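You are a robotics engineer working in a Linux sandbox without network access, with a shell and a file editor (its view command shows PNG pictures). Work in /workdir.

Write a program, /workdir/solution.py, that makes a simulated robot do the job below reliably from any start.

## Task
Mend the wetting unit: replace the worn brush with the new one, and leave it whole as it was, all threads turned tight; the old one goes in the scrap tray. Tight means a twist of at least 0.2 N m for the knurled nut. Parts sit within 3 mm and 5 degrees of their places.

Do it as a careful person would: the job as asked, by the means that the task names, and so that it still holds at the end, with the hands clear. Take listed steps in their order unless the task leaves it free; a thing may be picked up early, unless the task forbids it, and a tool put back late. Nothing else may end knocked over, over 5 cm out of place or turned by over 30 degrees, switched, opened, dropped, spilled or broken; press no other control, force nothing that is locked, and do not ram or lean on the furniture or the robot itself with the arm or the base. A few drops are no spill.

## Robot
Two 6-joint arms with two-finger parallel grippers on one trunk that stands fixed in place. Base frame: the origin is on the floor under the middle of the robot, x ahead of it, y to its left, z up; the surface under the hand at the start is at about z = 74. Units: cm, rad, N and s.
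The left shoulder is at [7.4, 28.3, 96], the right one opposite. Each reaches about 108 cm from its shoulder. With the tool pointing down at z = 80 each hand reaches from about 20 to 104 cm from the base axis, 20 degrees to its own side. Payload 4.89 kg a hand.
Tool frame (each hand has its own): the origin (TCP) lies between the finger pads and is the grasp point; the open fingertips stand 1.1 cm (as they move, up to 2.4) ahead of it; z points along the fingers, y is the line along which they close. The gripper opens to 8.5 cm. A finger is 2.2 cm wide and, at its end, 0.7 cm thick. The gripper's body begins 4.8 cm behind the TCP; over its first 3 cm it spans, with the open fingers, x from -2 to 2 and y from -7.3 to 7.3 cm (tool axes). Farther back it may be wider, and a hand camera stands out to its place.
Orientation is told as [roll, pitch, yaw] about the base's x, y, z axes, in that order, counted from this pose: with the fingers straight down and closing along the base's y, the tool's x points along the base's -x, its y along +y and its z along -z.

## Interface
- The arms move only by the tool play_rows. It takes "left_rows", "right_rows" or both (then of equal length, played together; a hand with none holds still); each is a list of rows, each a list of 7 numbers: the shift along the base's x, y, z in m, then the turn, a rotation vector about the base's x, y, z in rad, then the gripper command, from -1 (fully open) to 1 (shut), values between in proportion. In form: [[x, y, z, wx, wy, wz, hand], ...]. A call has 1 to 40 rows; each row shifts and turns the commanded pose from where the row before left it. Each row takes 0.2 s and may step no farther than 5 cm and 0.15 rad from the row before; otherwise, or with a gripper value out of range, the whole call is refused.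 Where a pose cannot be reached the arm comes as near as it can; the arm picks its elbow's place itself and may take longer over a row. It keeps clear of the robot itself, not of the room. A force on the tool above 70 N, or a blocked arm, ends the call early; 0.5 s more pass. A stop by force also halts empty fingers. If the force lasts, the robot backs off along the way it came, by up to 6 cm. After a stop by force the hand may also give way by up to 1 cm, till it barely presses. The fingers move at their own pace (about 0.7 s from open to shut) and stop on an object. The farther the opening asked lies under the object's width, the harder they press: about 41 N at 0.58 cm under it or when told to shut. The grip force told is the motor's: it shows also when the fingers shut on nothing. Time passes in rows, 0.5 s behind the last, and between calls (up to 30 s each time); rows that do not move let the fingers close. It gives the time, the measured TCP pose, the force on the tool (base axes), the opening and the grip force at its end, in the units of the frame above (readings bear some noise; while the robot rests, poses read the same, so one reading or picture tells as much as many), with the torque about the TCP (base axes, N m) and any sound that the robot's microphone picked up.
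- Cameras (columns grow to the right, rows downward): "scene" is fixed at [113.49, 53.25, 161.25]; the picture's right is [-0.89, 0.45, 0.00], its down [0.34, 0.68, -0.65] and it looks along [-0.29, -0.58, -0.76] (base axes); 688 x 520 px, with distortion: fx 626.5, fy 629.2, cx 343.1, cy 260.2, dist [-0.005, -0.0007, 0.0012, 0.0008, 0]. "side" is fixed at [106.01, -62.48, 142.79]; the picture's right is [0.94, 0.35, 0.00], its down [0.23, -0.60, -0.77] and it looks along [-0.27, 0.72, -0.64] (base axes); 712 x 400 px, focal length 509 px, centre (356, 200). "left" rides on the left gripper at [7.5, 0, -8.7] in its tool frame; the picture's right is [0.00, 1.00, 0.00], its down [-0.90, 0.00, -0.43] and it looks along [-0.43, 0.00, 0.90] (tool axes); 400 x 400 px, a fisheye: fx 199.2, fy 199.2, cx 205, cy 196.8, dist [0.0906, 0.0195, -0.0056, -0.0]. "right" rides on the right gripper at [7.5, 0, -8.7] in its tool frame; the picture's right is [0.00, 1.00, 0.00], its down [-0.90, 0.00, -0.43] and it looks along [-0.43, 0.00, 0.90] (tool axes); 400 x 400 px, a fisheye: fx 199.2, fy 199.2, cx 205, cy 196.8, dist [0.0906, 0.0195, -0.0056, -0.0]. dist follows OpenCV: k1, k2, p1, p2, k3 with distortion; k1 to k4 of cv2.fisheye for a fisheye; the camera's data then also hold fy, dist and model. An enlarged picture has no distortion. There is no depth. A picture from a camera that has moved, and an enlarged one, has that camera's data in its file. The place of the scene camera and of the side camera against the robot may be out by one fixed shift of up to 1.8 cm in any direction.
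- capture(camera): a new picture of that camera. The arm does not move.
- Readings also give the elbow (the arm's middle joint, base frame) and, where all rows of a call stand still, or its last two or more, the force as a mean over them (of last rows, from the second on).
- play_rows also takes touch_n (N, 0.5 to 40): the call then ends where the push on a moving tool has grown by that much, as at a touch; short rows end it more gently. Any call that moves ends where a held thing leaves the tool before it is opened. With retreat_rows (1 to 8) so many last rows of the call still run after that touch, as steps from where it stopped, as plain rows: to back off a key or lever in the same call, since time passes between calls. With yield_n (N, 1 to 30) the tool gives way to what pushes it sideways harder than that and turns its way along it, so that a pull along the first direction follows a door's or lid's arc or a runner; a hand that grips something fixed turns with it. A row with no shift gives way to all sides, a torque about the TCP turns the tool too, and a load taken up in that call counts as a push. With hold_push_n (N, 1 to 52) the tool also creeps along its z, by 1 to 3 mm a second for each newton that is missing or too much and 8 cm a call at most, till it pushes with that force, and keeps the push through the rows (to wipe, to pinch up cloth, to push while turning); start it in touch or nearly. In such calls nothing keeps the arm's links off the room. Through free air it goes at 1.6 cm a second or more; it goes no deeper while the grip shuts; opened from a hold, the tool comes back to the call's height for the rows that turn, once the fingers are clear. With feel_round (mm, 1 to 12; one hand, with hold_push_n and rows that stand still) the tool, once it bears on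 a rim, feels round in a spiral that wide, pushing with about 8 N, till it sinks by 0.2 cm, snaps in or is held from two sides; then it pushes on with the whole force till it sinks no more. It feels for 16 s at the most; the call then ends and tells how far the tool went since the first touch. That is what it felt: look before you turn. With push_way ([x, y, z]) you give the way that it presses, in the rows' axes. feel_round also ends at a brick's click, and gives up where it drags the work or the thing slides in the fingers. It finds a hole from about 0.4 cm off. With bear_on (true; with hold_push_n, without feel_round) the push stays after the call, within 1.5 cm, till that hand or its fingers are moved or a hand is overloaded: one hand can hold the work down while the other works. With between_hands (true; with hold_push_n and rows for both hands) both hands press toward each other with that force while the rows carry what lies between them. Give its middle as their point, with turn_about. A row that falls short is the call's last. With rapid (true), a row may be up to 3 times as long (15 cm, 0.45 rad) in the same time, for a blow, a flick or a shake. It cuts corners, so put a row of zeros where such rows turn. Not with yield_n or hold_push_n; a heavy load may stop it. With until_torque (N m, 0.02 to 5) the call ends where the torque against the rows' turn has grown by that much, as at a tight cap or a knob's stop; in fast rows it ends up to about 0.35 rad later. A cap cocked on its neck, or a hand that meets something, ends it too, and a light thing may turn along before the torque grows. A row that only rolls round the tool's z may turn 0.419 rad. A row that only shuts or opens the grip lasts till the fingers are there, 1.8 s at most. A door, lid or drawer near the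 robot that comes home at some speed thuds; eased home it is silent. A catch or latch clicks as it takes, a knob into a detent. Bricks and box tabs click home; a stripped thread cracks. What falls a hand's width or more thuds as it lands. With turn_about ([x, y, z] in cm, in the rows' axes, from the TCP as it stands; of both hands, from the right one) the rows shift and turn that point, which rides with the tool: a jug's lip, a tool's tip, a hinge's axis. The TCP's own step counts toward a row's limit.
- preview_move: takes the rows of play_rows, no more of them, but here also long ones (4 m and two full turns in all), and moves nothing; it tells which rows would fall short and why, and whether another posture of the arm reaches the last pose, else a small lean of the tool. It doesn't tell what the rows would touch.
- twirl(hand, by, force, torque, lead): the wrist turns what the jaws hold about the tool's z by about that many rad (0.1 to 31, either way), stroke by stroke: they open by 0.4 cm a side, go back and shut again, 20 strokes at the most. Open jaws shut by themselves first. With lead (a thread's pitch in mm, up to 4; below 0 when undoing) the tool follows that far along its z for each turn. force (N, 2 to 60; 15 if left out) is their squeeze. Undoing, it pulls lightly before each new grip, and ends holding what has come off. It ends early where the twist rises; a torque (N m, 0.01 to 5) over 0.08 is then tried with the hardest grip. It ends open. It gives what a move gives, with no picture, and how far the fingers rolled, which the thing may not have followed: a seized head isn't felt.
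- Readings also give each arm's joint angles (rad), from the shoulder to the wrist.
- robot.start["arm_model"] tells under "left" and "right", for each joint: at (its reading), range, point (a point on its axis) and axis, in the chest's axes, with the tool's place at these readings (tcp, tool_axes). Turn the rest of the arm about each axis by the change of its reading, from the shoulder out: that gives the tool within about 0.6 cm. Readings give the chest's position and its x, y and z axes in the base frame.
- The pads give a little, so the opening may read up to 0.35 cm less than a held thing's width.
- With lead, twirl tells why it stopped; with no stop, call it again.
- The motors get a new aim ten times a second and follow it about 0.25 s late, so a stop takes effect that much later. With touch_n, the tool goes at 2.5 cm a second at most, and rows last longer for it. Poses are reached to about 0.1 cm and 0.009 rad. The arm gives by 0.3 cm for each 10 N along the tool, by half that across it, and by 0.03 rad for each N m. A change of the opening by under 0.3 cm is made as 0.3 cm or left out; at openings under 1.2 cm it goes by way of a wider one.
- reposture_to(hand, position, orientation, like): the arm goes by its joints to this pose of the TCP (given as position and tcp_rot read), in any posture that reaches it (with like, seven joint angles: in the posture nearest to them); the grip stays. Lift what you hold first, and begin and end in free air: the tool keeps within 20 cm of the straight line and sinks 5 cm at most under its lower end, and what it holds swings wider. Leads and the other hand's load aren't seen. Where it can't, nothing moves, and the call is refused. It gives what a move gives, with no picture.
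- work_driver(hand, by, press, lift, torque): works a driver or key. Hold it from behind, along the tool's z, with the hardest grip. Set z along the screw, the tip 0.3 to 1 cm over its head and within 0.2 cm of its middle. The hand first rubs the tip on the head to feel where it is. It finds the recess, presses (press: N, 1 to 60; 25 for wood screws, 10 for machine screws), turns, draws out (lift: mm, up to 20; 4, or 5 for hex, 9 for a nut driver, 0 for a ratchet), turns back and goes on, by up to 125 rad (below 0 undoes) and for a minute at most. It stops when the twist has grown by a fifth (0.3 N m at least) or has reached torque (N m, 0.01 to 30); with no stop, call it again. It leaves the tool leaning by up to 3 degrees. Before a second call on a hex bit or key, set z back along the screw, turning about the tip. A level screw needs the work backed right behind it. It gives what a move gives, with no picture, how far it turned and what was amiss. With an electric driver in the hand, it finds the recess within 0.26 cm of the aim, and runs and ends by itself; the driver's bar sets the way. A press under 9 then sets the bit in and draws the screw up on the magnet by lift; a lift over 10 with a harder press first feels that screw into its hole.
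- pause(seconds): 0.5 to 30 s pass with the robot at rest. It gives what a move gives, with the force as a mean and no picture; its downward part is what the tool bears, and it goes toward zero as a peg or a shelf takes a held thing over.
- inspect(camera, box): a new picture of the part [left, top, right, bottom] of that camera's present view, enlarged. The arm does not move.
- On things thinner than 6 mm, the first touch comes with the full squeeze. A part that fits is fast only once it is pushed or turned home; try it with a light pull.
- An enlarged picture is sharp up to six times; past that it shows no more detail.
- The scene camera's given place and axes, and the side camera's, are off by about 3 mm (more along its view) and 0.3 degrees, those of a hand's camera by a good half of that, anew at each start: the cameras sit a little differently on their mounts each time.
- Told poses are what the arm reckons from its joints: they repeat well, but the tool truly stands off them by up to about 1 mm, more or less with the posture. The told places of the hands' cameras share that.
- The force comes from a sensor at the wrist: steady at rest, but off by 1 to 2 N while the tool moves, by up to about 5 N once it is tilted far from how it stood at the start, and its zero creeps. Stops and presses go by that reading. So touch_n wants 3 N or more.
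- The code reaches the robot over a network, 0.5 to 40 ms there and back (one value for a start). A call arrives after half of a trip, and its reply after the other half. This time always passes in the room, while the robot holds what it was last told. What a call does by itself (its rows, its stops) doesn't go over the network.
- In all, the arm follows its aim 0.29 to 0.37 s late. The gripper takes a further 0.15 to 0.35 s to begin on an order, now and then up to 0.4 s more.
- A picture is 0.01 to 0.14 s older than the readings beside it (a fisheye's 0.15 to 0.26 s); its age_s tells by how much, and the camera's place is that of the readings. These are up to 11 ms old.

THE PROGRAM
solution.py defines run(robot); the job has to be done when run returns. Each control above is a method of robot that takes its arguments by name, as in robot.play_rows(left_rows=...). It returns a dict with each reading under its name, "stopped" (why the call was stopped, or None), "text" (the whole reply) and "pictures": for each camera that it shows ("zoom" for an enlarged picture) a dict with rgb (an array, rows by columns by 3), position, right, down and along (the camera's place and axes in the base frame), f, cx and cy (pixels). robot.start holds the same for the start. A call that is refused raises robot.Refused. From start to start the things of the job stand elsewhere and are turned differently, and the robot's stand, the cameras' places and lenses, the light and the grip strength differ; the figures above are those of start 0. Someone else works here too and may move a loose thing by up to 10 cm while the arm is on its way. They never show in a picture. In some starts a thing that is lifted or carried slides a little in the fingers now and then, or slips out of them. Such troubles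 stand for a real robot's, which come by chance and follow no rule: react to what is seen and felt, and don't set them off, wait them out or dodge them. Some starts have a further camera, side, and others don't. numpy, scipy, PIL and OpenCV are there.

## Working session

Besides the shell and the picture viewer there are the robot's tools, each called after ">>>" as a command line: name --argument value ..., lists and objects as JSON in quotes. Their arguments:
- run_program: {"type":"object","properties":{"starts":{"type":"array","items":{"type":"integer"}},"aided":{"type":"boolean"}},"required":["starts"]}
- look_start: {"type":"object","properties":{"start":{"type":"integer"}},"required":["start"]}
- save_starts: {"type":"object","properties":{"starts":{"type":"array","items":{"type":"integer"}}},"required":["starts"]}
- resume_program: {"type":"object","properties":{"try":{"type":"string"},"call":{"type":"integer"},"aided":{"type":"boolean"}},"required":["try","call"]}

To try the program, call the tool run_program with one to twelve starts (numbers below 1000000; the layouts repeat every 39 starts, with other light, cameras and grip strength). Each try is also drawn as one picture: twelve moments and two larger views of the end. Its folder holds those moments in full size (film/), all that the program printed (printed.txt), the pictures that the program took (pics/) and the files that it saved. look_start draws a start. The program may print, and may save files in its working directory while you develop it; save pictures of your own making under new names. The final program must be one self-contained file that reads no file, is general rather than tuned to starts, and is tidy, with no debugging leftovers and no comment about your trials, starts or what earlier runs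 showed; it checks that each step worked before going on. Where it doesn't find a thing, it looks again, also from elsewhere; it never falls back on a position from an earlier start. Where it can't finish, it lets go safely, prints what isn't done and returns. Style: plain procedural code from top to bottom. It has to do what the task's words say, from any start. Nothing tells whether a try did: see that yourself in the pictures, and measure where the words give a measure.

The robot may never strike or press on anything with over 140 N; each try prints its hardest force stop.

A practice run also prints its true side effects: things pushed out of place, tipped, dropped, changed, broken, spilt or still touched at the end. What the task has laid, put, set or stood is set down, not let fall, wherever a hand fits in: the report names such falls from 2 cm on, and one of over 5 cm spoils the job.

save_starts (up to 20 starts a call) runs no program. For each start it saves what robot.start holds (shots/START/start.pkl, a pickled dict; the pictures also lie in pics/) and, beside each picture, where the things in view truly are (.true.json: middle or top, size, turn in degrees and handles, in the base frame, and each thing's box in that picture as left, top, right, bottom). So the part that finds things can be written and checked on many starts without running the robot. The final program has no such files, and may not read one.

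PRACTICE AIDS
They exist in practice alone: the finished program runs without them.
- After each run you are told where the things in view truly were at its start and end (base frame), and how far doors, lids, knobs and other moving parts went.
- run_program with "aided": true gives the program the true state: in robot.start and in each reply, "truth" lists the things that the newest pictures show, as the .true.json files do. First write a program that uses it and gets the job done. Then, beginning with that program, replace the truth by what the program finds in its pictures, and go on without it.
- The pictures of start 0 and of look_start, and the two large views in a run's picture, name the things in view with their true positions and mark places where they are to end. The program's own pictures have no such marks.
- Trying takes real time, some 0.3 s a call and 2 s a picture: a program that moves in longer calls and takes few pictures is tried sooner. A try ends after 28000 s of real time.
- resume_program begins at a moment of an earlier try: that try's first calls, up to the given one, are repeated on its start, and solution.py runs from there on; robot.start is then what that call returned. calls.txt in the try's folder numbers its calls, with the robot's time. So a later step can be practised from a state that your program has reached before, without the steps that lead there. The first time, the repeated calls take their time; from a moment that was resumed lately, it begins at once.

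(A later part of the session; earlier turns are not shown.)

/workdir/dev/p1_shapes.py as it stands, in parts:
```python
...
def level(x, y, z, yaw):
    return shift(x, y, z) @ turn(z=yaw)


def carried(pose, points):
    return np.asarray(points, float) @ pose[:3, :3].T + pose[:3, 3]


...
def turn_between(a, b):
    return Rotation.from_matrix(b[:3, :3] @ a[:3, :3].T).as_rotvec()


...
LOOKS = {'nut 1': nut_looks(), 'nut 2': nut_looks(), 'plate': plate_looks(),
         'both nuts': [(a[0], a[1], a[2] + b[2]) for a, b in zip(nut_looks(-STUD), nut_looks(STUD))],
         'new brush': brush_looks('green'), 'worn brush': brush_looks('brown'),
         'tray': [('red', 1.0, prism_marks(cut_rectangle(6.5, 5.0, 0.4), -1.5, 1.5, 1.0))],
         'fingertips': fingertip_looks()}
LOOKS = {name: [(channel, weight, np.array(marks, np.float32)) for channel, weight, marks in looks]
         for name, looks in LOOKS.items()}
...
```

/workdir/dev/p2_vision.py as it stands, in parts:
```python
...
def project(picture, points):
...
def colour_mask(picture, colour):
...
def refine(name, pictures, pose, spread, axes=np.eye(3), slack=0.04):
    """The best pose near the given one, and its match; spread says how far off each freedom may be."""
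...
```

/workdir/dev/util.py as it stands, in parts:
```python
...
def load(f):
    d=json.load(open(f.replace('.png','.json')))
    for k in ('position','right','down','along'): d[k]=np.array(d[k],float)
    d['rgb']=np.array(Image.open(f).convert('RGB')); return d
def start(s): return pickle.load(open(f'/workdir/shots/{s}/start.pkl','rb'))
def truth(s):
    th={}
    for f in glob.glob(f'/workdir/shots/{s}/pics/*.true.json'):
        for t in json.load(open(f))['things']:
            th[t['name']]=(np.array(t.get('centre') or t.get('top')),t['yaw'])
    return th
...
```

```bash
cd /workdir && cat dev/p2_vision.py && cat dev/util.py && cat dev/base0.py
```

```text
# ---------------------------------------------------------------------------- reading pictures

def axes_of(picture):
    return np.array([picture['right'], picture['down'], picture['along']], float)


def fisheye_radius(picture, angle):
    return angle * np.polyval([*picture['dist'][::-1], 1.0], angle ** 2)


def project(picture, points):
    local = (np.asarray(points, float) - picture['position']) @ axes_of(picture).T
    x, y, z = np.moveaxis(local, -1, 0)
    if picture.get('model') == 'fisheye':
        radius = np.hypot(x, y) + 1e-9
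        scale = fisheye_radius(picture, np.minimum(np.arctan2(radius, z), 1.5)) / radius
    else:
        scale = 1 / np.maximum(z, 0.1)
    return np.stack([picture['cx'] + picture['f'] * x * scale,
                     picture['cy'] + picture.get('fy', picture['f']) * y * scale], -1)


def on_plane(picture, pixel, z):
    """Where the ray through a pixel meets the level plane at height z."""
    x = (pixel[0] - picture['cx']) / picture['f']
    y = (pixel[1] - picture['cy']) / picture.get('fy', picture['f'])
    ahead = 1.0
    if picture.get('model') == 'fisheye':
        angles = np.linspace(0, 1.5, 200)
        radius = np.hypot(x, y) + 1e-9
        ahead = radius / np.tan(np.interp(radius, fisheye_radius(picture, angles), angles))
    ray = np.array([x, y, ahead]) @ axes_of(picture)
    return picture['position'] + ray * (z - picture['position'][2]) / min(ray[2], -0.01)


def balanced(picture, blur):
    """The picture's colours with the table as white."""
    return cv2.GaussianBlur(picture['rgb'].astype(np.float32), (0, 0), blur) / np.float32(picture['white'])


def colour_mask(picture, colour):
    red, green, blue = cv2.split(balanced(picture, 0.9))
    if colour == 'green':
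        return green > 1.25 * red + 0.03
    if colour == 'red':
        return (red > 1.9 * green + 0.03) & (blue > 0.55 * green)
    warm = (green > 0.55 * red) & (green < 1.05 * red) & (blue < 0.8 * red - 0.015)
    gold = warm & (blue < 0.48 * red - 0.05)
    if colour == 'gold':
        return gold
    if colour == 'brown':
        return warm & ~gold & (red < 0.9)
    grey = np.log(balanced(picture, 0.6)[..., 0] + 0.1)
    rough = np.abs(grey - cv2.medianBlur(grey, 5))
    return warm & (cv2.GaussianBlur(rough, (0, 0), 3) > 0.02)


def distance_maps(picture, channel):
    """For each direction, how far each pixel lies from an edge of the channel that faces that way."""
    if channel in picture:
        return picture[channel]
    if channel == 'bristles':
        layers = [cv2.medianBlur(colour_mask(picture, channel).astype(np.uint8), 7) > 0]
    else:
        if channel in ('light', 'crease'):
            image = balanced(picture, 1.0)[..., :2].mean(2)
        else:
            image = cv2.medianBlur(colour_mask(picture, channel).astype(np.uint8), 5).astype(np.float32)
            image = cv2.GaussianBlur(image, (0, 0), 1.5)
        du, dv = (cv2.Sobel(image, cv2.CV_32F, *way) * 1000 for way in ((1, 0), (0, 1)))
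        edges = cv2.Canny(du.astype(np.int16), dv.astype(np.int16), 70, 140, L2gradient=True) > 0
        period = np.pi if channel == 'crease' else 2 * np.pi
        facing = np.arctan2(dv, du)
        layers = [edges & (np.abs(wrapped(facing - k * 2 * np.pi / BINS, period)) < 0.5) for k in range(BINS)]
    picture[channel] = np.vstack([np.minimum(cv2.distanceTransform((~layer).astype(np.uint8), cv2.DIST_L2, 5), 999)
                                  for layer in layers])
    return picture[channel]


def match(name, pictures, poses, slack, stride=1):
    """How well the thing's marks lie on the pictures' edges at each pose, from 0 to 1."""
    if len(poses) > 2000:
        return np.concatenate([match(name, pictures, poses[i:i + 2000], slack, stride)
                               for i in range(0, len(poses), 2000)])
    total = 0.0
    for channel, weight, marks in LOOKS[name]:
        points, tangents, faces, others = np.moveaxis(marks[::stride], 1, 0)
        hits = counts = 0.0
        for picture in pictures:
            height, width = picture['rgb'].shape[:2]
            rotation = np.float32(axes_of(picture) @ poses[:, :3, :3])
            origin = np.float32((poses[:, :3, 3] - picture['position']) @ axes_of(picture).T)
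            eye = -np.einsum('nij,ni->nj', rotation, origin)
            shows = (eye @ faces.T >= (points * faces).sum(1)) & (eye @ others.T <= (points * others).sum(1))
            x, y, z = np.moveaxis(rotation @ points.T + origin[..., None], 1, 0)
            tx, ty, tz = np.moveaxis(rotation @ tangents.T, 1, 0)
            scale = np.float32(picture['f']) / np.maximum(z, 1)
            u, v = np.float32(picture['cx'] - 0.5) + x * scale, np.float32(picture['cy'] - 0.5) + y * scale
            inside = (u > 0) & (u < width - 1) & (v > 0) & (v < height - 1)
            maps = distance_maps(picture, channel)
            layer = np.rint(np.arctan2(x * tz - tx * z, ty * z - y * tz) * np.float32(BINS / 2 / np.pi))
            v += layer % (len(maps) // height) * height
            off = cv2.remap(maps, u, v, cv2.INTER_LINEAR) / (scale * slack)
            hits = hits + ((shows & inside) / (1 + off * off)).sum(1)
            counts = counts + shows.sum(1) * picture.get('share', 1.0)
        total = total + weight * hits / np.maximum(counts, 0.15 * len(points) * len(pictures))
    return total


def nudged(poses, steps, axes=np.eye(3)):
    """Poses shifted and turned about their own origins by steps that are given in these axes."""
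    out = np.broadcast_to(poses, (len(steps), 4, 4)).copy()
    out[:, :3, 3] += steps[:, :3] @ axes.T
    out[:, :3, :3] = Rotation.from_rotvec(steps[:, 3:] @ axes.T).as_matrix() @ out[:, :3, :3]
    return out


def refine(name, pictures, pose, spread, axes=np.eye(3), slack=0.04):
    """The best pose near the given one, and its match; spread says how far off each freedom may be."""
    mean, cover = np.zeros(6), np.diag(np.square(spread) + 1e-12)
    for i in range(26):
        count = 1000 if i < 2 else 200
        steps = mean + RANDOM.standard_normal((count, 6)) @ np.linalg.cholesky(cover + 1e-14 * np.eye(6)).T
        scores = match(name, pictures, nudged(pose, steps, axes), max(slack, 0.6 * max(spread[:3]) * 0.8 ** i))
        best = steps[np.argsort(-scores)[:20]] - mean
        mean, cover = mean + best.mean(0), 0.35 * cover + 0.65 * best.T @ best / len(best)
    pose = nudged(pose, mean[None], axes)
    return pose[0], match(name, pictures, pose, 2 * slack)[0]


def blobs(picture, colour, height):
    """The patches of a colour within the arms' range, as (place, area), biggest first."""
    mask = colour_mask(picture, colour).astype(np.uint8)
    if 'leaflet' in places:
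        outline = [(*corner, 0) for corner in cut_rectangle(*SHEET_HALF, 0.1)]
        rim = [mark[0] for mark in line_marks(outline + outline[:1], UP, step=4)]
        cv2.fillPoly(mask, [np.int32(project(picture, carried(places['leaflet'] @ SHEET, rim)))], 0)
    mask = cv2.morphologyEx(mask, cv2.MORPH_CLOSE, np.ones((5, 5), np.uint8))
    _, _, stats, middles = cv2.connectedComponentsWithStats(mask)
    found = []
    for pixels, middle in zip(stats[1:, cv2.CC_STAT_AREA], middles[1:]):
        place = on_plane(picture, middle + 0.5, table_z() + height)
        if 25 < place[0] < 125 and abs(place[1]) < 75:
            found.append((place, pixels * (np.linalg.norm(place - picture['position']) / picture['f']) ** 2))
    return sorted(found, key=lambda blob: -blob[1])


def nut_pair(picture):
    """The unit's rough pose from its two nuts, or None."""
    nuts = [(place, area) for place, area in blobs(picture, 'gold', PLATE_TOP + FOOT['nut']) if 2.5 < area < 11]
    pairs = [(abs(np.linalg.norm(a - b) - 2 * STUD) + 0.2 * (abs(size_a - 6) + abs(size_b - 6)), a, b)
             for i, (a, size_a) in enumerate(nuts) for b, size_b in nuts[:i]]
    misfit, a, b = min(pairs, key=lambda pair: pair[0], default=(np.inf, None, None))
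    if misfit > 1.8:
        return None
    return level(*(a + b)[:2] / 2, table_z(), np.arctan2(*(b - a)[1::-1]) % np.pi)


def print_match(pictures, stands):
    """How like the leaflet's print the pictures are for each stand (x, y, yaw), from -1 to 1."""
    a, b = (grid.ravel() for grid in np.mgrid[-20:21:2.0, -13:14:2.0])
    paper = -sum(dark * np.exp(-0.7 * (((a - x) / w) ** 2 + ((b - y) / h) ** 2) ** 2) for x, y, w, h, dark in PRINT)
    paper = (paper - paper.mean()) / paper.std()
    x, y, z = carried(SHEET, np.column_stack([a, b, 0 * a])).T
    cos, sin = np.cos(stands[:, 2:]), np.sin(stands[:, 2:])
    points = np.stack([stands[:, :1] + cos * x - sin * y, stands[:, 1:2] + sin * x + cos * y,
                       table_z() + z + 0 * cos], -1)
    total = 0.0
    for picture in pictures:
        if 'soft' not in picture:
            picture['soft'] = balanced(picture, 5).mean(2)
        seen = cv2.remap(picture['soft'], np.float32(project(picture, points)), None, cv2.INTER_LINEAR,
                         borderValue=0.6)
        total = total + seen @ paper / len(paper) / (seen.std(1) + 0.01)
    return total / len(pictures)


def find_leaflet(pictures):
    """The leaflet's pose, or None if its print doesn't show."""
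    found = []
    for yaw in np.arange(0, 2 * np.pi, 0.17):
        stands = np.array([(x, y, yaw) for x in np.arange(24, 110, 2.5) for y in np.arange(-56, 57, 2.5)])
        scores = print_match(pictures, stands)
        found.append((scores.max(), stands[scores.argmax()]))
    score, stand = max(found, key=lambda one: one[0])
    for size in (1.0, 0.5, 0.2):
        stands = stand + RANDOM.uniform(-size, size, (500, 3)) * [2.5, 2.5, 0.2]
        scores = print_match(pictures, stands)
        score, stand = scores.max(), stands[scores.argmax()]
    return level(*stand[:2], table_z(), stand[2]) if score > 0.6 else None
import json, glob, pickle, numpy as np, cv2
from PIL import Image
def load(f):
    d=json.load(open(f.replace('.png','.json')))
    for k in ('position','right','down','along'): d[k]=np.array(d[k],float)
    d['rgb']=np.array(Image.open(f).convert('RGB')); return d
def start(s): return pickle.load(open(f'/workdir/shots/{s}/start.pkl','rb'))
def truth(s):
    th={}
    for f in glob.glob(f'/workdir/shots/{s}/pics/*.true.json'):
        for t in json.load(open(f))['things']:
            th[t['name']]=(np.array(t.get('centre') or t.get('top')),t['yaw'])
    return th
def proj(pic,P):
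    d=P-pic['position']; z=d@pic['along']
    return np.stack([pic['cx']+pic['f']*(d@pic['right'])/z, pic['cy']+pic.get('fy',pic['f'])*(d@pic['down'])/z],-1)
def rect(pic,o,u,v,su,sv,res):
    a,b=np.meshgrid(np.arange(-su,su,res),np.arange(-sv,sv,res))
    uv=proj(pic,np.array(o)+a[...,None]*np.array(u)+b[...,None]*np.array(v)).astype(np.float32)
    return cv2.remap(pic['rgb'],uv[...,0],uv[...,1],cv2.INTER_LINEAR)
import numpy as np, cv2
from scipy.spatial.transform import Rotation as Rot
DOWN = np.diag([-1., 1., -1.])
S = {}
def rz(a): return Rot.from_rotvec([0,0,a]).as_matrix()
def pose(h):
    r = S['r']
    return np.array(r[h+'_position'], float), Rot.from_euler('xyz', r[h+'_tcp_rot']).as_matrix() @ DOWN
def gcmd(w): return float(np.clip(1 - 2*w/8.5, -1, 1))
def note(r, tag=''):
    if 'left_position' in r or 'right_position' in r: S['r'] = {**S['r'], **r}
    return r
def show(tag, h):
    r = S['r']
    print(tag, 't', r['time'], r[h+'_position'], r[h+'_tcp_rot'], 'F', r[h+'_ft_force'], 'M', r[h+'_moment'], 'w', r[h+'_grip_width'], r[h+'_grip_force'], 'stop', r['stopped'])
def rows(h, rr, **kw):
    return note(S['robot'].play_rows(**{h+'_rows': [list(map(float, x)) for x in rr]}, **kw))
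def move(h, p=None, R=None, w=None, step=4., turn=.14, **kw):
    p0, R0 = pose(h)
    p = p0 if p is None else np.array(p, float); R = R0 if R is None else R
    if w is not None: S[h] = w
    d = p - p0; rv = Rot.from_matrix(R @ R0.T).as_rotvec()
    n = int(max(1, np.ceil(np.linalg.norm(d)/step), np.ceil(np.linalg.norm(rv)/turn)))
    rr = [[*(d/n/100), *(rv/n), gcmd(S[h])]]*n
    for i in range(0, n, 40):
        r = rows(h, rr[i:i+40], **kw)
        if r['stopped']: break
    return r
def grip(h, w):
    S[h] = w
    return rows(h, [[0]*6+[gcmd(w)]]*2)
def init(robot):
    S.update(robot=robot, r=robot.start, left=8.5, right=8.5)
def truth(name):
    return [t for t in S['r']['truth'] if t['name']==name and 'centre' in t]
def extra(r):
    return [l for l in r['text'].split('\n') if not l.startswith(('left_','right_','chest','time'))]
def tr(r, name):
    return [(t['centre'], t['yaw'], t['tilt']) for t in r.get('truth',[]) if t['name']==name and 'centre' in t]
def project(pic, P):
    d = np.atleast_2d(P) - pic['position']
    x, y, z = d@pic['right'], d@pic['down'], d@pic['along']
    if pic.get('model')=='fisheye':
        r=np.hypot(x,y)+1e-9; t=np.arctan2(r,z); k=pic['dist']
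        s=t*(1+k[0]*t**2+k[1]*t**4+k[2]*t**6+k[3]*t**8)/r
    else: s=1/z
    return np.stack([pic['cx']+pic['f']*x*s, pic['cy']+pic.get('fy',pic['f'])*y*s],1)
def zoom(cam, P, rad):
    if 'pic'+cam not in S: S['pic'+cam]=S['robot'].capture(camera=cam)['pictures'][cam]
    pic = dict(S['pic'+cam])
    if cam in ('left','right'):
        p,R=pose(cam); pic.update(position=p+R@[7.5,0,-8.7], right=R@[0,1,0], down=R@[-.9027,0,-.4304], along=R@[-.4304,0,.9027])
    a=np.linspace(0,6.28,16); uv=project(pic, np.array(P)+rad*np.stack([np.cos(a),np.sin(a),0*a],1))
    H,W=pic['rgb'].shape[:2]
    b=np.clip([*uv.min(0),*uv.max(0)],0,[W,H,W,H])
    return S['robot'].inspect(camera=cam, box=[int(x) for x in b])
def go(h,p,R=None,**kw):
    move(h,p,R,**kw); return move(h,p,R)
def show(tag, h):
    r = S['r']
    print(tag, r['time'], r[h+'_position'], r[h+'_tcp_rot'], 'F', r[h+'_ft_force'], 'M', r[h+'_moment'], 'w', r[h+'_grip_width'], (r['stopped'] or '')[28:70])
```

```bash
cd /workdir && cat solution.py | tail -n +1 | head -300; cat dev/t_wide.py; cat lay.py; cat mont.py
```

```text
import numpy as np, cv2
from scipy.spatial.transform import Rotation as Rot
DOWN = np.diag([-1., 1., -1.])
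S = {}
def rz(a): return Rot.from_rotvec([0,0,a]).as_matrix()
def pose(h):
    r = S['r']
    return np.array(r[h+'_position'], float), Rot.from_euler('xyz', r[h+'_tcp_rot']).as_matrix() @ DOWN
def gcmd(w): return float(np.clip(1 - 2*w/8.5, -1, 1))
def note(r, tag=''):
    if 'left_position' in r or 'right_position' in r: S['r'] = {**S['r'], **r}
    return r
def show(tag, h):
    r = S['r']
    print(tag, 't', r['time'], r[h+'_position'], r[h+'_tcp_rot'], 'F', r[h+'_ft_force'], 'M', r[h+'_moment'], 'w', r[h+'_grip_width'], r[h+'_grip_force'], 'stop', r['stopped'])
def rows(h, rr, **kw):
    return note(S['robot'].play_rows(**{h+'_rows': [list(map(float, x)) for x in rr]}, **kw))
def move(h, p=None, R=None, w=None, step=4., turn=.14, **kw):
    p0, R0 = pose(h)
    p = p0 if p is None else np.array(p, float); R = R0 if R is None else R
    if w is not None: S[h] = w
    d = p - p0; rv = Rot.from_matrix(R @ R0.T).as_rotvec()
    n = int(max(1, np.ceil(np.linalg.norm(d)/step), np.ceil(np.linalg.norm(rv)/turn)))
    rr = [[*(d/n/100), *(rv/n), gcmd(S[h])]]*n
    for i in range(0, n, 40):
        r = rows(h, rr[i:i+40], **kw)
        if r['stopped']: break
    return r
def grip(h, w):
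    S[h] = w
    return rows(h, [[0]*6+[gcmd(w)]]*2)
def init(robot):
    S.update(robot=robot, r=robot.start, left=8.5, right=8.5)
def truth(name):
    return [t for t in S['r']['truth'] if t['name']==name and 'centre' in t]
def extra(r):
    return [l for l in r['text'].split('\n') if not l.startswith(('left_','right_','chest','time'))]
def tr(r, name):
    return [(t['centre'], t['yaw'], t['tilt']) for t in r.get('truth',[]) if t['name']==name and 'centre' in t]
def project(pic, P):
    d = np.atleast_2d(P) - pic['position']
    x, y, z = d@pic['right'], d@pic['down'], d@pic['along']
    if pic.get('model')=='fisheye':
        r=np.hypot(x,y)+1e-9; t=np.arctan2(r,z); k=pic['dist']
        s=t*(1+k[0]*t**2+k[1]*t**4+k[2]*t**6+k[3]*t**8)/r
    else: s=1/z
    return np.stack([pic['cx']+pic['f']*x*s, pic['cy']+pic.get('fy',pic['f'])*y*s],1)
def zoom(cam, P, rad):
    if 'pic'+cam not in S: S['pic'+cam]=S['robot'].capture(camera=cam)['pictures'][cam]
    pic = dict(S['pic'+cam])
    if cam in ('left','right'):
        p,R=pose(cam); pic.update(position=p+R@[7.5,0,-8.7], right=R@[0,1,0], down=R@[-.9027,0,-.4304], along=R@[-.4304,0,.9027])
    a=np.linspace(0,6.28,16); uv=project(pic, np.array(P)+rad*np.stack([np.cos(a),np.sin(a),0*a],1))
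    H,W=pic['rgb'].shape[:2]
    b=np.clip([*uv.min(0),*uv.max(0)],0,[W,H,W,H])
    return S['robot'].inspect(camera=cam, box=[int(x) for x in b])
def go(h,p,R=None,**kw):
    move(h,p,R,**kw); return move(h,p,R)
def show(tag, h):
    r = S['r']
    print(tag, r['time'], r[h+'_position'], r[h+'_tcp_rot'], 'F', r[h+'_ft_force'], 'M', r[h+'_moment'], 'w', r[h+'_grip_width'], (r['stopped'] or '')[28:70])
def still(h): rows(h,[[0]*6+[gcmd(S[h])]]*2)
def run(robot):
    init(robot)
    for h,s in (('left',1),('right',-1)):
        p,_=pose(h); move(h,[p[0],p[1],112]); move(h,[55,42*s,112]); still(h)
        S['pic'+h]=robot.capture(camera=h)['pictures'][h]
        robot.inspect(camera=h, box=[85,220,155,290]); robot.inspect(camera=h, box=[255,220,325,290])
    robot.capture(camera='scene')
    if 'side' in robot.start['pictures']: robot.capture(camera='side')
    x,y,_=truth('clamp plate')[0]['centre']
    move(h,[min(x,77),y,110])
    for a,z in ((0,94),(-np.pi/2,85.5),(0,85.5),(np.pi/2,85.5)):
        move(h,[x,y,z],rz(a)@DOWN); still(h)
        for k in (-1,1): zoom(h,[x,y+5.8*k,79.4],2.3)
import sys,time,os; sys.path.insert(0,'/workdir/dev')
from util import *
exec(open('/workdir/dev/p1_shapes.py').read()+open('/workdir/dev/p2_vision.py').read())
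data=[]
for s in sorted(int(x) for x in os.listdir('/workdir/shots')):
    st=start(s); th=truth(s); o=f'{s:3d} '
    for cam in ('scene','side'):
        if cam not in st['pictures']: continue
        places.clear(); p=st['pictures'][cam]; H,W=p['rgb'].shape[:2]
        p['white']=np.median(p['rgb'][H//2:H*7//8,W//4:W*3//4].reshape(-1,3),0)
        u=nut_pair(p); c=th['clamp plate'][0]
        if u is None: o+=' NO UNIT '; continue
        e=np.r_[c[:2]-u[:2,3],0]; ray=u[:3,3]-p['position']; ray/=np.linalg.norm(ray); p['position']=p['position']+e-ray*(e@ray)
        o+=f'| u {np.linalg.norm(e):.1f} {np.degrees(yaw_of(u)):.0f} '
        t=time.time(); L=find_leaflet([p])
        if L is not None:
            places['leaflet']=L; o+=f"leaf {print_match([p],np.array([[*L[:2,3],yaw_of(L)]]))[0]:.2f} "
            if 'leaflet' in th: o+=f"{(L[:2,3]-th['leaflet'][0][:2]).round(1)} {np.degrees(yaw_of(L))-th['leaflet'][1]:.0f} "; data.append((p,np.array([[*th['leaflet'][0][:2],np.radians(th['leaflet'][1])]])))
            else: o+=f'at {L[:2,3].round(1)} {np.degrees(yaw_of(L)):.0f} '
        else: o+='NO LEAF '
        for col,n,z in (('green','new brush',1.2),('red','scrap tray',1.5)):
            b=blobs(p,col,z); o+=f"{col} {np.linalg.norm((b[0][0]-th[n][0])[:2]):.1f} {[round(x[1]) for x in b[:2]]} " if b else 'NO '+col
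    print(o)
print(time.time()-t)
best=[]
for off in np.arange(-3.2,-1.2,.3):
  for lean in (58,60,62,64):
    for z in (12.8,13.1,13.4):
        SHEET=shift(0,off,z)@turn(x=np.radians(lean)); best.append((np.mean([print_match([p],s)[0] for p,s in data]).round(3),off.round(1),lean,z))
print(np.array(sorted(best)[-4:]))
import json, glob, pickle, sys, numpy as np, os
for s in sorted(int(x) for x in os.listdir('shots')):
    st = pickle.load(open(f'shots/{s}/start.pkl','rb'))
    th = {}
    for f in glob.glob(f'shots/{s}/pics/*.true.json'):
        for t in json.load(open(f))['things']:
            c = t.get('centre') or t.get('top')
            th[(t['name'], tuple(c))] = t
    print(s, list(st['pictures']), 'L', st['left_position'], st['left_tcp_rot'], 'R', st['right_position'], st['right_tcp_rot'], 'chest', st['chest position'], 'scene', st['pictures']['scene']['position'], st['pictures']['scene']['rgb'].shape, st['pictures']['left']['rgb'].shape, st['pictures']['left'].get('model'), st['pictures']['left']['f'])
    for k in sorted(th):
        t = th[k]
        if 'top' in t: continue
        print('    ', k[0], k[1], t['size'], t['yaw'], t.get('foot_top_z'))
import sys
from PIL import Image, ImageDraw
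import os
out, cols, w = sys.argv[1], int(sys.argv[2]), int(sys.argv[3]); fs = sys.argv[4:]
ims=[Image.open(f).convert('RGB') for f in fs]
ims=[im.resize((w,int(im.height*w/im.width)),Image.LANCZOS) for im in ims]
h=max(im.height for im in ims)
W=Image.new('RGB',(cols*w,h*((len(ims)+cols-1)//cols)))
for i,im in enumerate(ims):
    ImageDraw.Draw(im).text((3,3),'/'.join(fs[i].split('/')[-3:]).replace('pics/',''),fill=(255,0,255))
    W.paste(im,((i%cols)*w,(i//cols)*h))
W.save(out)
```

View /workdir/start0/pics/000_scene.png

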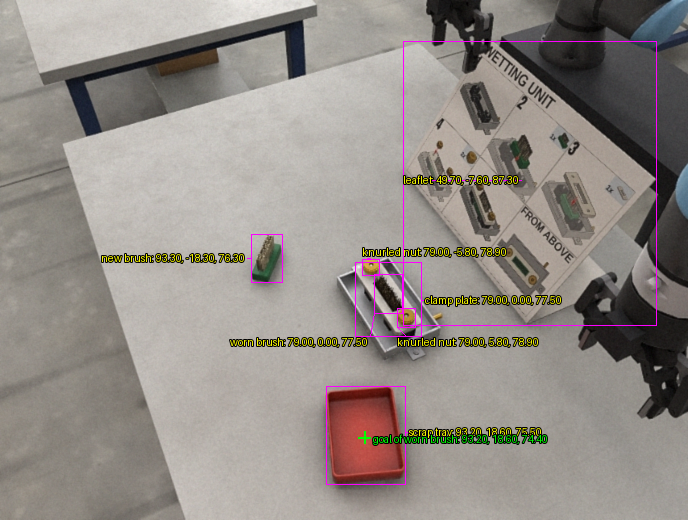

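```bash
cd /workdir && python3 - <<'E'
import sys; sys.path.insert(0,'dev')
from util import *
for s in range(20):
    t=truth(s); st=start(s)
    f=lambda n: (tuple(t[n][0][:2].round(0).astype(int).tolist()),round(t[n][1])) if n in t else None
    print(s,'side' in st['pictures'],'U',f('clamp plate'),'B',f('new brush'),'T',f('scrap tray'),'L',f('leaflet'))
E
ls runs/007_start0/pics | grep png | sed -n '100,200p' | tr '\n' ' '; P=runs/007_start0/pics; python3 mont.py /tmp/m.png 4 330 $P/133*.png $P/143*.png $P/147*.png $P/153*.png $P/157*.png $P/162*.png $P/164*.png $P/173*.png $P/059*.png $P/067*.png $P/176*.png $P/185*.png
```

```text
0 True U ((79, 0), 90) B ((93, -18), 49) T ((93, 19), 69) L ((50, -8), 89)
1 True U ((89, -15), 90) B ((92, -34), -102) T ((104, 2), 95) L ((67, -20), 101)
2 True U ((84, 0), 90) B ((76, -23), 117) T ((77, 19), 59) L ((51, -6), 79)
3 True U ((69, -5), 90) B ((58, 1), -134) T ((80, 19), 85) L None
4 True U ((74, 0), 90) B ((82, -15), 138) T ((90, 19), 100) L None
5 True U ((74, -10), 90) B ((65, -22), -124) T ((71, 12), 70) L ((47, 0), 95)
6 True U ((79, -10), 90) B ((74, -27), 100) T ((78, 8), 90) L ((56, 0), 96)
7 True U ((74, -10), 90) B ((80, -28), -44) T ((85, 11), 107) L ((51, -2), 78)
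8 True U ((74, 0), 90) B ((65, -10), 102) T ((81, 29), 117) L ((44, 3), 106)
9 True U ((69, -15), 90) B ((73, -29), -26) T ((82, 7), 103) L ((46, -10), 89)
10 True U ((74, -5), 90) B ((85, -18), -166) T ((89, 14), 89) L ((50, -11), 91)
11 True U ((74, 0), 90) B ((82, -25), 174) T ((87, 20), 64) L ((46, -55), -80)
12 True U ((69, -10), 90) B ((79, -3), 102) T ((63, 16), 57) L ((38, 0), 82)
13 True U ((79, -10), 90) B ((92, -27), 92) T ((86, 8), 54) L ((50, -19), 69)
14 True U ((79, 0), 90) B ((96, 2), -111) T ((93, 17), 107) L ((49, -5), 73)
15 True U ((69, -10), 90) B ((75, -24), 131) T ((66, 14), 114) L ((41, 1), 82)
16 True U ((84, 0), 90) B ((74, -14), -180) T ((86, 20), 93) L ((51, -9), 95)
17 True U ((74, -5), 90) B ((89, -12), -23) T ((81, 23), 80) L ((44, -3), 73)
18 True U ((79, -15), 90) B ((88, -39), 106) T ((79, 13), 70) L ((48, -12), 83)
19 True U ((84, -5), 90) B ((95, -8), -169) T ((87, 20), 84) L ((63, -18), 81)
```

View /tmp/m.png

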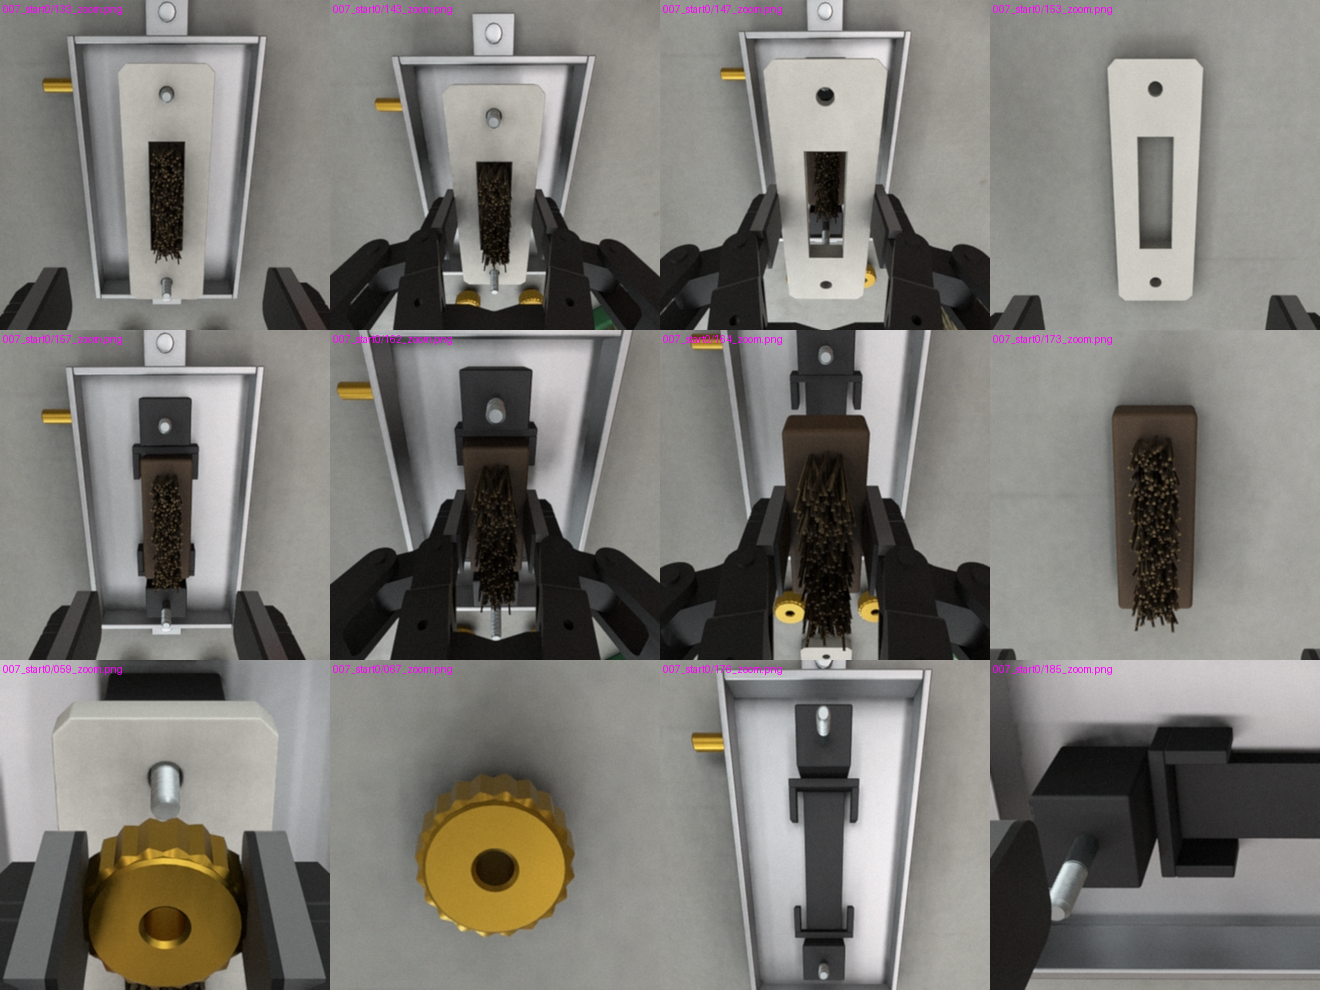

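```bash
cd /workdir && cat runs/007_start0/printed.txt | grep -v '^ *$' | cut -c1-220 | tail -40; cat runs/007_start0/pics/153_zoom.json; ls runs/007_start0/pics; cat dev/fing2.py | head -50
```

```text
pull 10 t 89.9 [79.0, -5.79, 81.36] [0.004, -0.002, 1.57] F [0.6, 0.4, -4.7] M [-0.02, -0.03, 0.0] w 2.72 40.8 stop None
pull 11 t 97.8 [78.98, -5.75, 81.41] [0.002, 0.0, 1.569] F [0.2, 0.2, -3.1] M [0.04, 0.01, 0.01] w 2.72 41.3 stop None
pull 12 t 105.6 [79.01, -5.79, 81.64] [0.006, 0.005, 1.574] F [-0.6, -1.7, -0.9] M [-0.1, 0.01, -0.02] w 2.72 40.8 stop None
set t 116.2 [76.01, -15.0, 76.82] [0.002, -0.005, -1.567] F [-0.3, 0.3, 1.0] M [-0.03, -0.03, -0.01] w 2.72 41.1 stop stopped in row 8 (right hand): the force on the tool changed by as much as was asked; the commanded po
[([76.0, -15.1, 74.8], 91.0, 0), ([79.0, 5.8, 78.9], 90.0, 0)]
pull 10 t 204.0 [78.99, 5.82, 81.38] [0.0, -0.005, 1.574] F [0.2, 0.1, -4.4] M [0.0, -0.01, -0.01] w 2.72 40.4 stop None
pull 11 t 211.8 [78.99, 5.78, 81.5] [0.002, 0.003, 1.571] F [-2.3, -1.8, -2.3] M [-0.02, -0.1, -0.02] w 2.72 40.4 stop None
pull 12 t 219.3 [79.0, 5.82, 81.7] [-0.002, -0.002, 1.571] F [0.2, 0.2, -0.6] M [-0.04, 0.02, 0.0] w 2.72 40.9 stop None
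set t 230.1 [83.02, -14.98, 76.77] [0.002, 0.007, -1.569] F [0.4, 0.0, 1.4] M [0.01, 0.06, 0.01] w 2.72 40.7 stop stopped in row 9 (right hand): the force on the tool changed by as much as was asked; the commanded pose n
[([76.0, -15.1, 74.8], 91.0, 0), ([83.0, -14.9, 74.8], 90.0, 0)]
plate t 241.8 [78.99, -0.01, 78.97] [-0.004, 0.0, -1.569] F [-0.2, -0.3, 0.5] M [0.04, -0.02, 0.01] w 7.0 0.1 stop None
plate t 243.8 [78.99, -0.02, 79.0] [0.0, -0.002, -1.573] F [-0.4, -0.5, 4.1] M [-0.16, 0.09, -0.04] w 4.79 40.5 stop None
lift t 246.6 [79.01, -0.04, 83.41] [0.0, -0.002, -1.573] F [-0.3, 0.2, -0.8] M [-0.01, -0.04, -0.01] w 4.79 40.7 stop None
set t 251.6 [79.03, -28.02, 76.17] [-0.003, -0.002, -1.572] F [-0.3, -0.2, 1.4] M [0.03, -0.02, 0.0] w 4.79 40.4 stop stopped in row 7 (right hand): the force on the tool changed by as much as was asked; the commanded po
[([79.0, -28.0, 74.5], 90.0, 0)]
old t 262.0 [79.0, -0.08, 77.96] [0.0, 0.002, -1.572] F [-0.2, 0.2, 0.6] M [-0.02, -0.02, 0.0] w 5.0 0.1 stop None
old t 263.7 [79.0, -0.08, 77.96] [0.0, 0.004, -1.571] F [0.0, 0.1, 0.5] M [0.0, 0.02, 0.01] w 2.99 41.1 stop None
lift t 267.0 [79.0, 0.11, 83.89] [-0.003, -0.005, -1.571] F [-0.1, 0.0, -0.8] M [0.02, -0.02, 0.0] w 2.99 40.8 stop None
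set t 272.8 [89.96, -33.04, 76.76] [0.002, 0.002, -1.569] F [0.0, -0.1, 1.5] M [0.07, 0.02, -0.01] w 2.99 41.5 stop stopped in row 9 (right hand): the force on the tool changed by as much as was asked; the commanded pose
{"position": [79.1, -20.53, 96.78], "right": [1.0, -0.0025, -0.002], "down": [-0.0013, -0.9023, 0.431], "along": [-0.0028, -0.431, -0.9023], "f": 474.3, "cx": 201.2, "cy": 288.5, "age_s": 0.221}000_left.json
000_left.png
000_right.json
000_right.png
000_scene.json
000_scene.png
000_side.json
000_side.png
005_zoom.json
005_zoom.png
058_zoom.json
058_zoom.png
059_zoom.json
059_zoom.png
067_zoom.json
067_zoom.png
070_zoom.json
070_zoom.png
120_zoom.json
120_zoom.png
121_zoom.json
121_zoom.png
129_zoom.json
129_zoom.png
130_zoom.json
130_zoom.png
133_zoom.json
133_zoom.png
136_zoom.json
136_zoom.png
137_zoom.json
137_zoom.png
143_zoom.json
143_zoom.png
144_zoom.json
144_zoom.png
146_right.json
146_right.png
147_zoom.json
147_zoom.png
153_zoom.json
153_zoom.png
157_zoom.json
157_zoom.png
158_zoom.json
158_zoom.png
159_zoom.json
159_zoom.png
162_zoom.json
162_zoom.png
164_zoom.json
164_zoom.png
165_zoom.json
165_zoom.png
166_zoom.json
166_zoom.png
173_zoom.json
173_zoom.png
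176_zoom.json
176_zoom.png
179_zoom.json
179_zoom.png
180_zoom.json
180_zoom.png
181_zoom.json
181_zoom.png
184_zoom.json
184_zoom.png
185_zoom.json
185_zoom.png
exec(open('/workdir/dev/fing.py').read().split('ims=[]')[0])
sets={}
for s,v in cal.items():
    F=[load(f) for f in sorted(glob.glob(f'/workdir/runs/011_start{s}/pics/*.png')) if '000_' not in f]
    white=np.median(F[3]['rgb'][100:220,150:250].reshape(-1,3),0)
    ps=F[4:6]
    for p in ps:
        C=M@shift(*v[:3])@turn(*-v[3:6]); p['white']=white
        p['position']=C[:3,3]; p['right'],p['down'],p['along']=C[:3,:3].T
    sets[s]=ps
def segs(q): return [[(1.1,q[0],0.0),(1.1,q[0],0.7)],[(1.1,4.9,q[1]),(1.1,4.4,q[1])],[(0.6,4.27,q[2]),(-0.6,4.27,q[2])],[(q[3],4.27,0.6),(q[3],4.27,-1.5)]]
def mk(ss):
    m=[]
    for s in ss: s=np.array(s); m+=line_marks(s[::-1],NONE,step=.08)+line_marks(s*[1,-1,1],NONE,step=.08)
    LOOKS['f']=[('light',1.,np.float32(m))]
q0=np.array([5.,.9,1.2,-1.1]); Q=[]
for s,ps in sets.items():
    q=q0.copy()
    for k in range(4):
        vs=q0[k]+np.arange(-.3,.3,.004); sc=[]
        for x in vs: q[k]=x; mk([segs(q)[k]]); sc.append(match('f',ps,np.eye(4)[None],.05)[0])
        q[k]=vs[np.argmax(sc)]
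    print(s,q.round(3)); Q.append(q)
q=np.mean(Q,0); print(q.round(3)); mk(segs(q))
for s,ps in sets.items():
    T,sc=refine('f',ps,shift(.3,-.3,.4),[.4,.4,.4,0,0,0],slack=.015)
    T2,sc2=refine('f',ps,np.eye(4),[.4,.4,.4,.005,0,.005],slack=.015)
    print(s,T[:3,3].round(3),round(sc,2),T2[:3,3].round(3),np.degrees(turn_between(np.eye(4),T2)).round(2),round(sc2,2))
```

```bash
cd /workdir && cat > dev/overlay.py <<'E'
def overlay(name, picture, pose, text=''):
    k = 2
    im = cv2.resize(np.ascontiguousarray(picture['rgb']), None, fx=k, fy=k, interpolation=cv2.INTER_CUBIC)
    if pose is not None:
        eye = carried(np.linalg.inv(pose), picture['position'])
        for channel, weight, marks in LOOKS[name]:
            p, t, f, o = np.moveaxis(marks, 1, 0)
            shows = (((eye - p) * f).sum(1) >= 0) & (((eye - p) * o).sum(1) <= 0)
            for u, v in project(picture, carried(pose, p[shows])):
                if abs(u) < 5000 and abs(v) < 5000:
                    cv2.circle(im, (int((u * k - .5) * 16), int((v * k - .5) * 16)), 36, (255, 0, 255) if channel in ('light', 'crease') else (0, 255, 255), -1, cv2.LINE_AA, 4)
    cv2.putText(im, text, (5, 50), 0, 0.9, (255, 255, 0), 2)
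    return im
E
cat > dev/t_models.py <<'E'
import sys,time,os; sys.path.insert(0,'/workdir/dev')
from util import *
exec(open('/workdir/dev/p1_shapes.py').read()+open('/workdir/dev/p2_vision.py').read()+open('/workdir/dev/overlay.py').read())
P='/workdir/runs/007_start0/pics/'
white=np.median(load(P+'153_zoom.png')['rgb'][100:220,20:100].reshape(-1,3),0)
ims=[]
for n,name,pose in [(133,'plate',(79,0,77.5)),(143,'plate',(79,0,77.5)),(147,'plate',(79,0,81.9)),(153,'plate',(79,-28,74.5)),(157,'worn brush',(79,0,76.1)),(162,'worn brush',(79,0,76.1)),(164,'worn brush',(79,0.1,82)),(173,'worn brush',(90,-33,74.9))]:
    p=load(P+f'{n:03d}_zoom.png'); p['white']=white
    t=time.time(); T,sc=refine(name,[p],level(*pose,np.pi/2),[.4,.4,.4,0,0,.05]); t=time.time()-t
    print(n,name,(T[:3,3]-pose).round(3),np.degrees(turn_between(level(*pose,np.pi/2),T)).round(2),round(sc,2),round(t,2))
    ims.append(overlay(name,p,T,f'{sc:.2f}'))
    if 'brush' in name:
        m=np.dstack([colour_mask(p,c) for c in ('brown','bristles','gold')]).astype(np.uint8)*255
        ims.append(cv2.resize(m,None,fx=2,fy=2))
ims=[cv2.resize(i,(400,400),interpolation=cv2.INTER_AREA) for i in ims]
Image.fromarray(np.vstack([np.hstack(ims[i:i+4]) for i in range(0,12,4)])).save('/tmp/m.png')
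E
python3 dev/t_models.py
```

```text
133 plate [ 0.013 -0.107  0.378] [-0.    0.    0.04] 0.82 0.11
143 plate [ 0.039 -0.126  0.402] [ 0.   -0.   -0.01] 0.77 0.1
147 plate [ 0.036 -0.149  0.448] [-0.    0.   -0.04] 0.93 0.1
153 plate [ 0.011 -0.083  0.415] [ 0.   -0.   -0.12] 0.97 0.11
157 worn brush [ 0.091 -0.461 -0.666] [ 0.   -0.    0.08] 0.76 0.11
162 worn brush [ 0.281 -0.287  0.227] [ 0.   -0.    4.31] 0.64 0.12
164 worn brush [ 0.069 -0.306 -0.001] [-0.    0.    0.27] 0.67 0.12
173 worn brush [-0.045 -0.273 -0.119] [ 0.   -0.    0.11] 0.93 0.13
```

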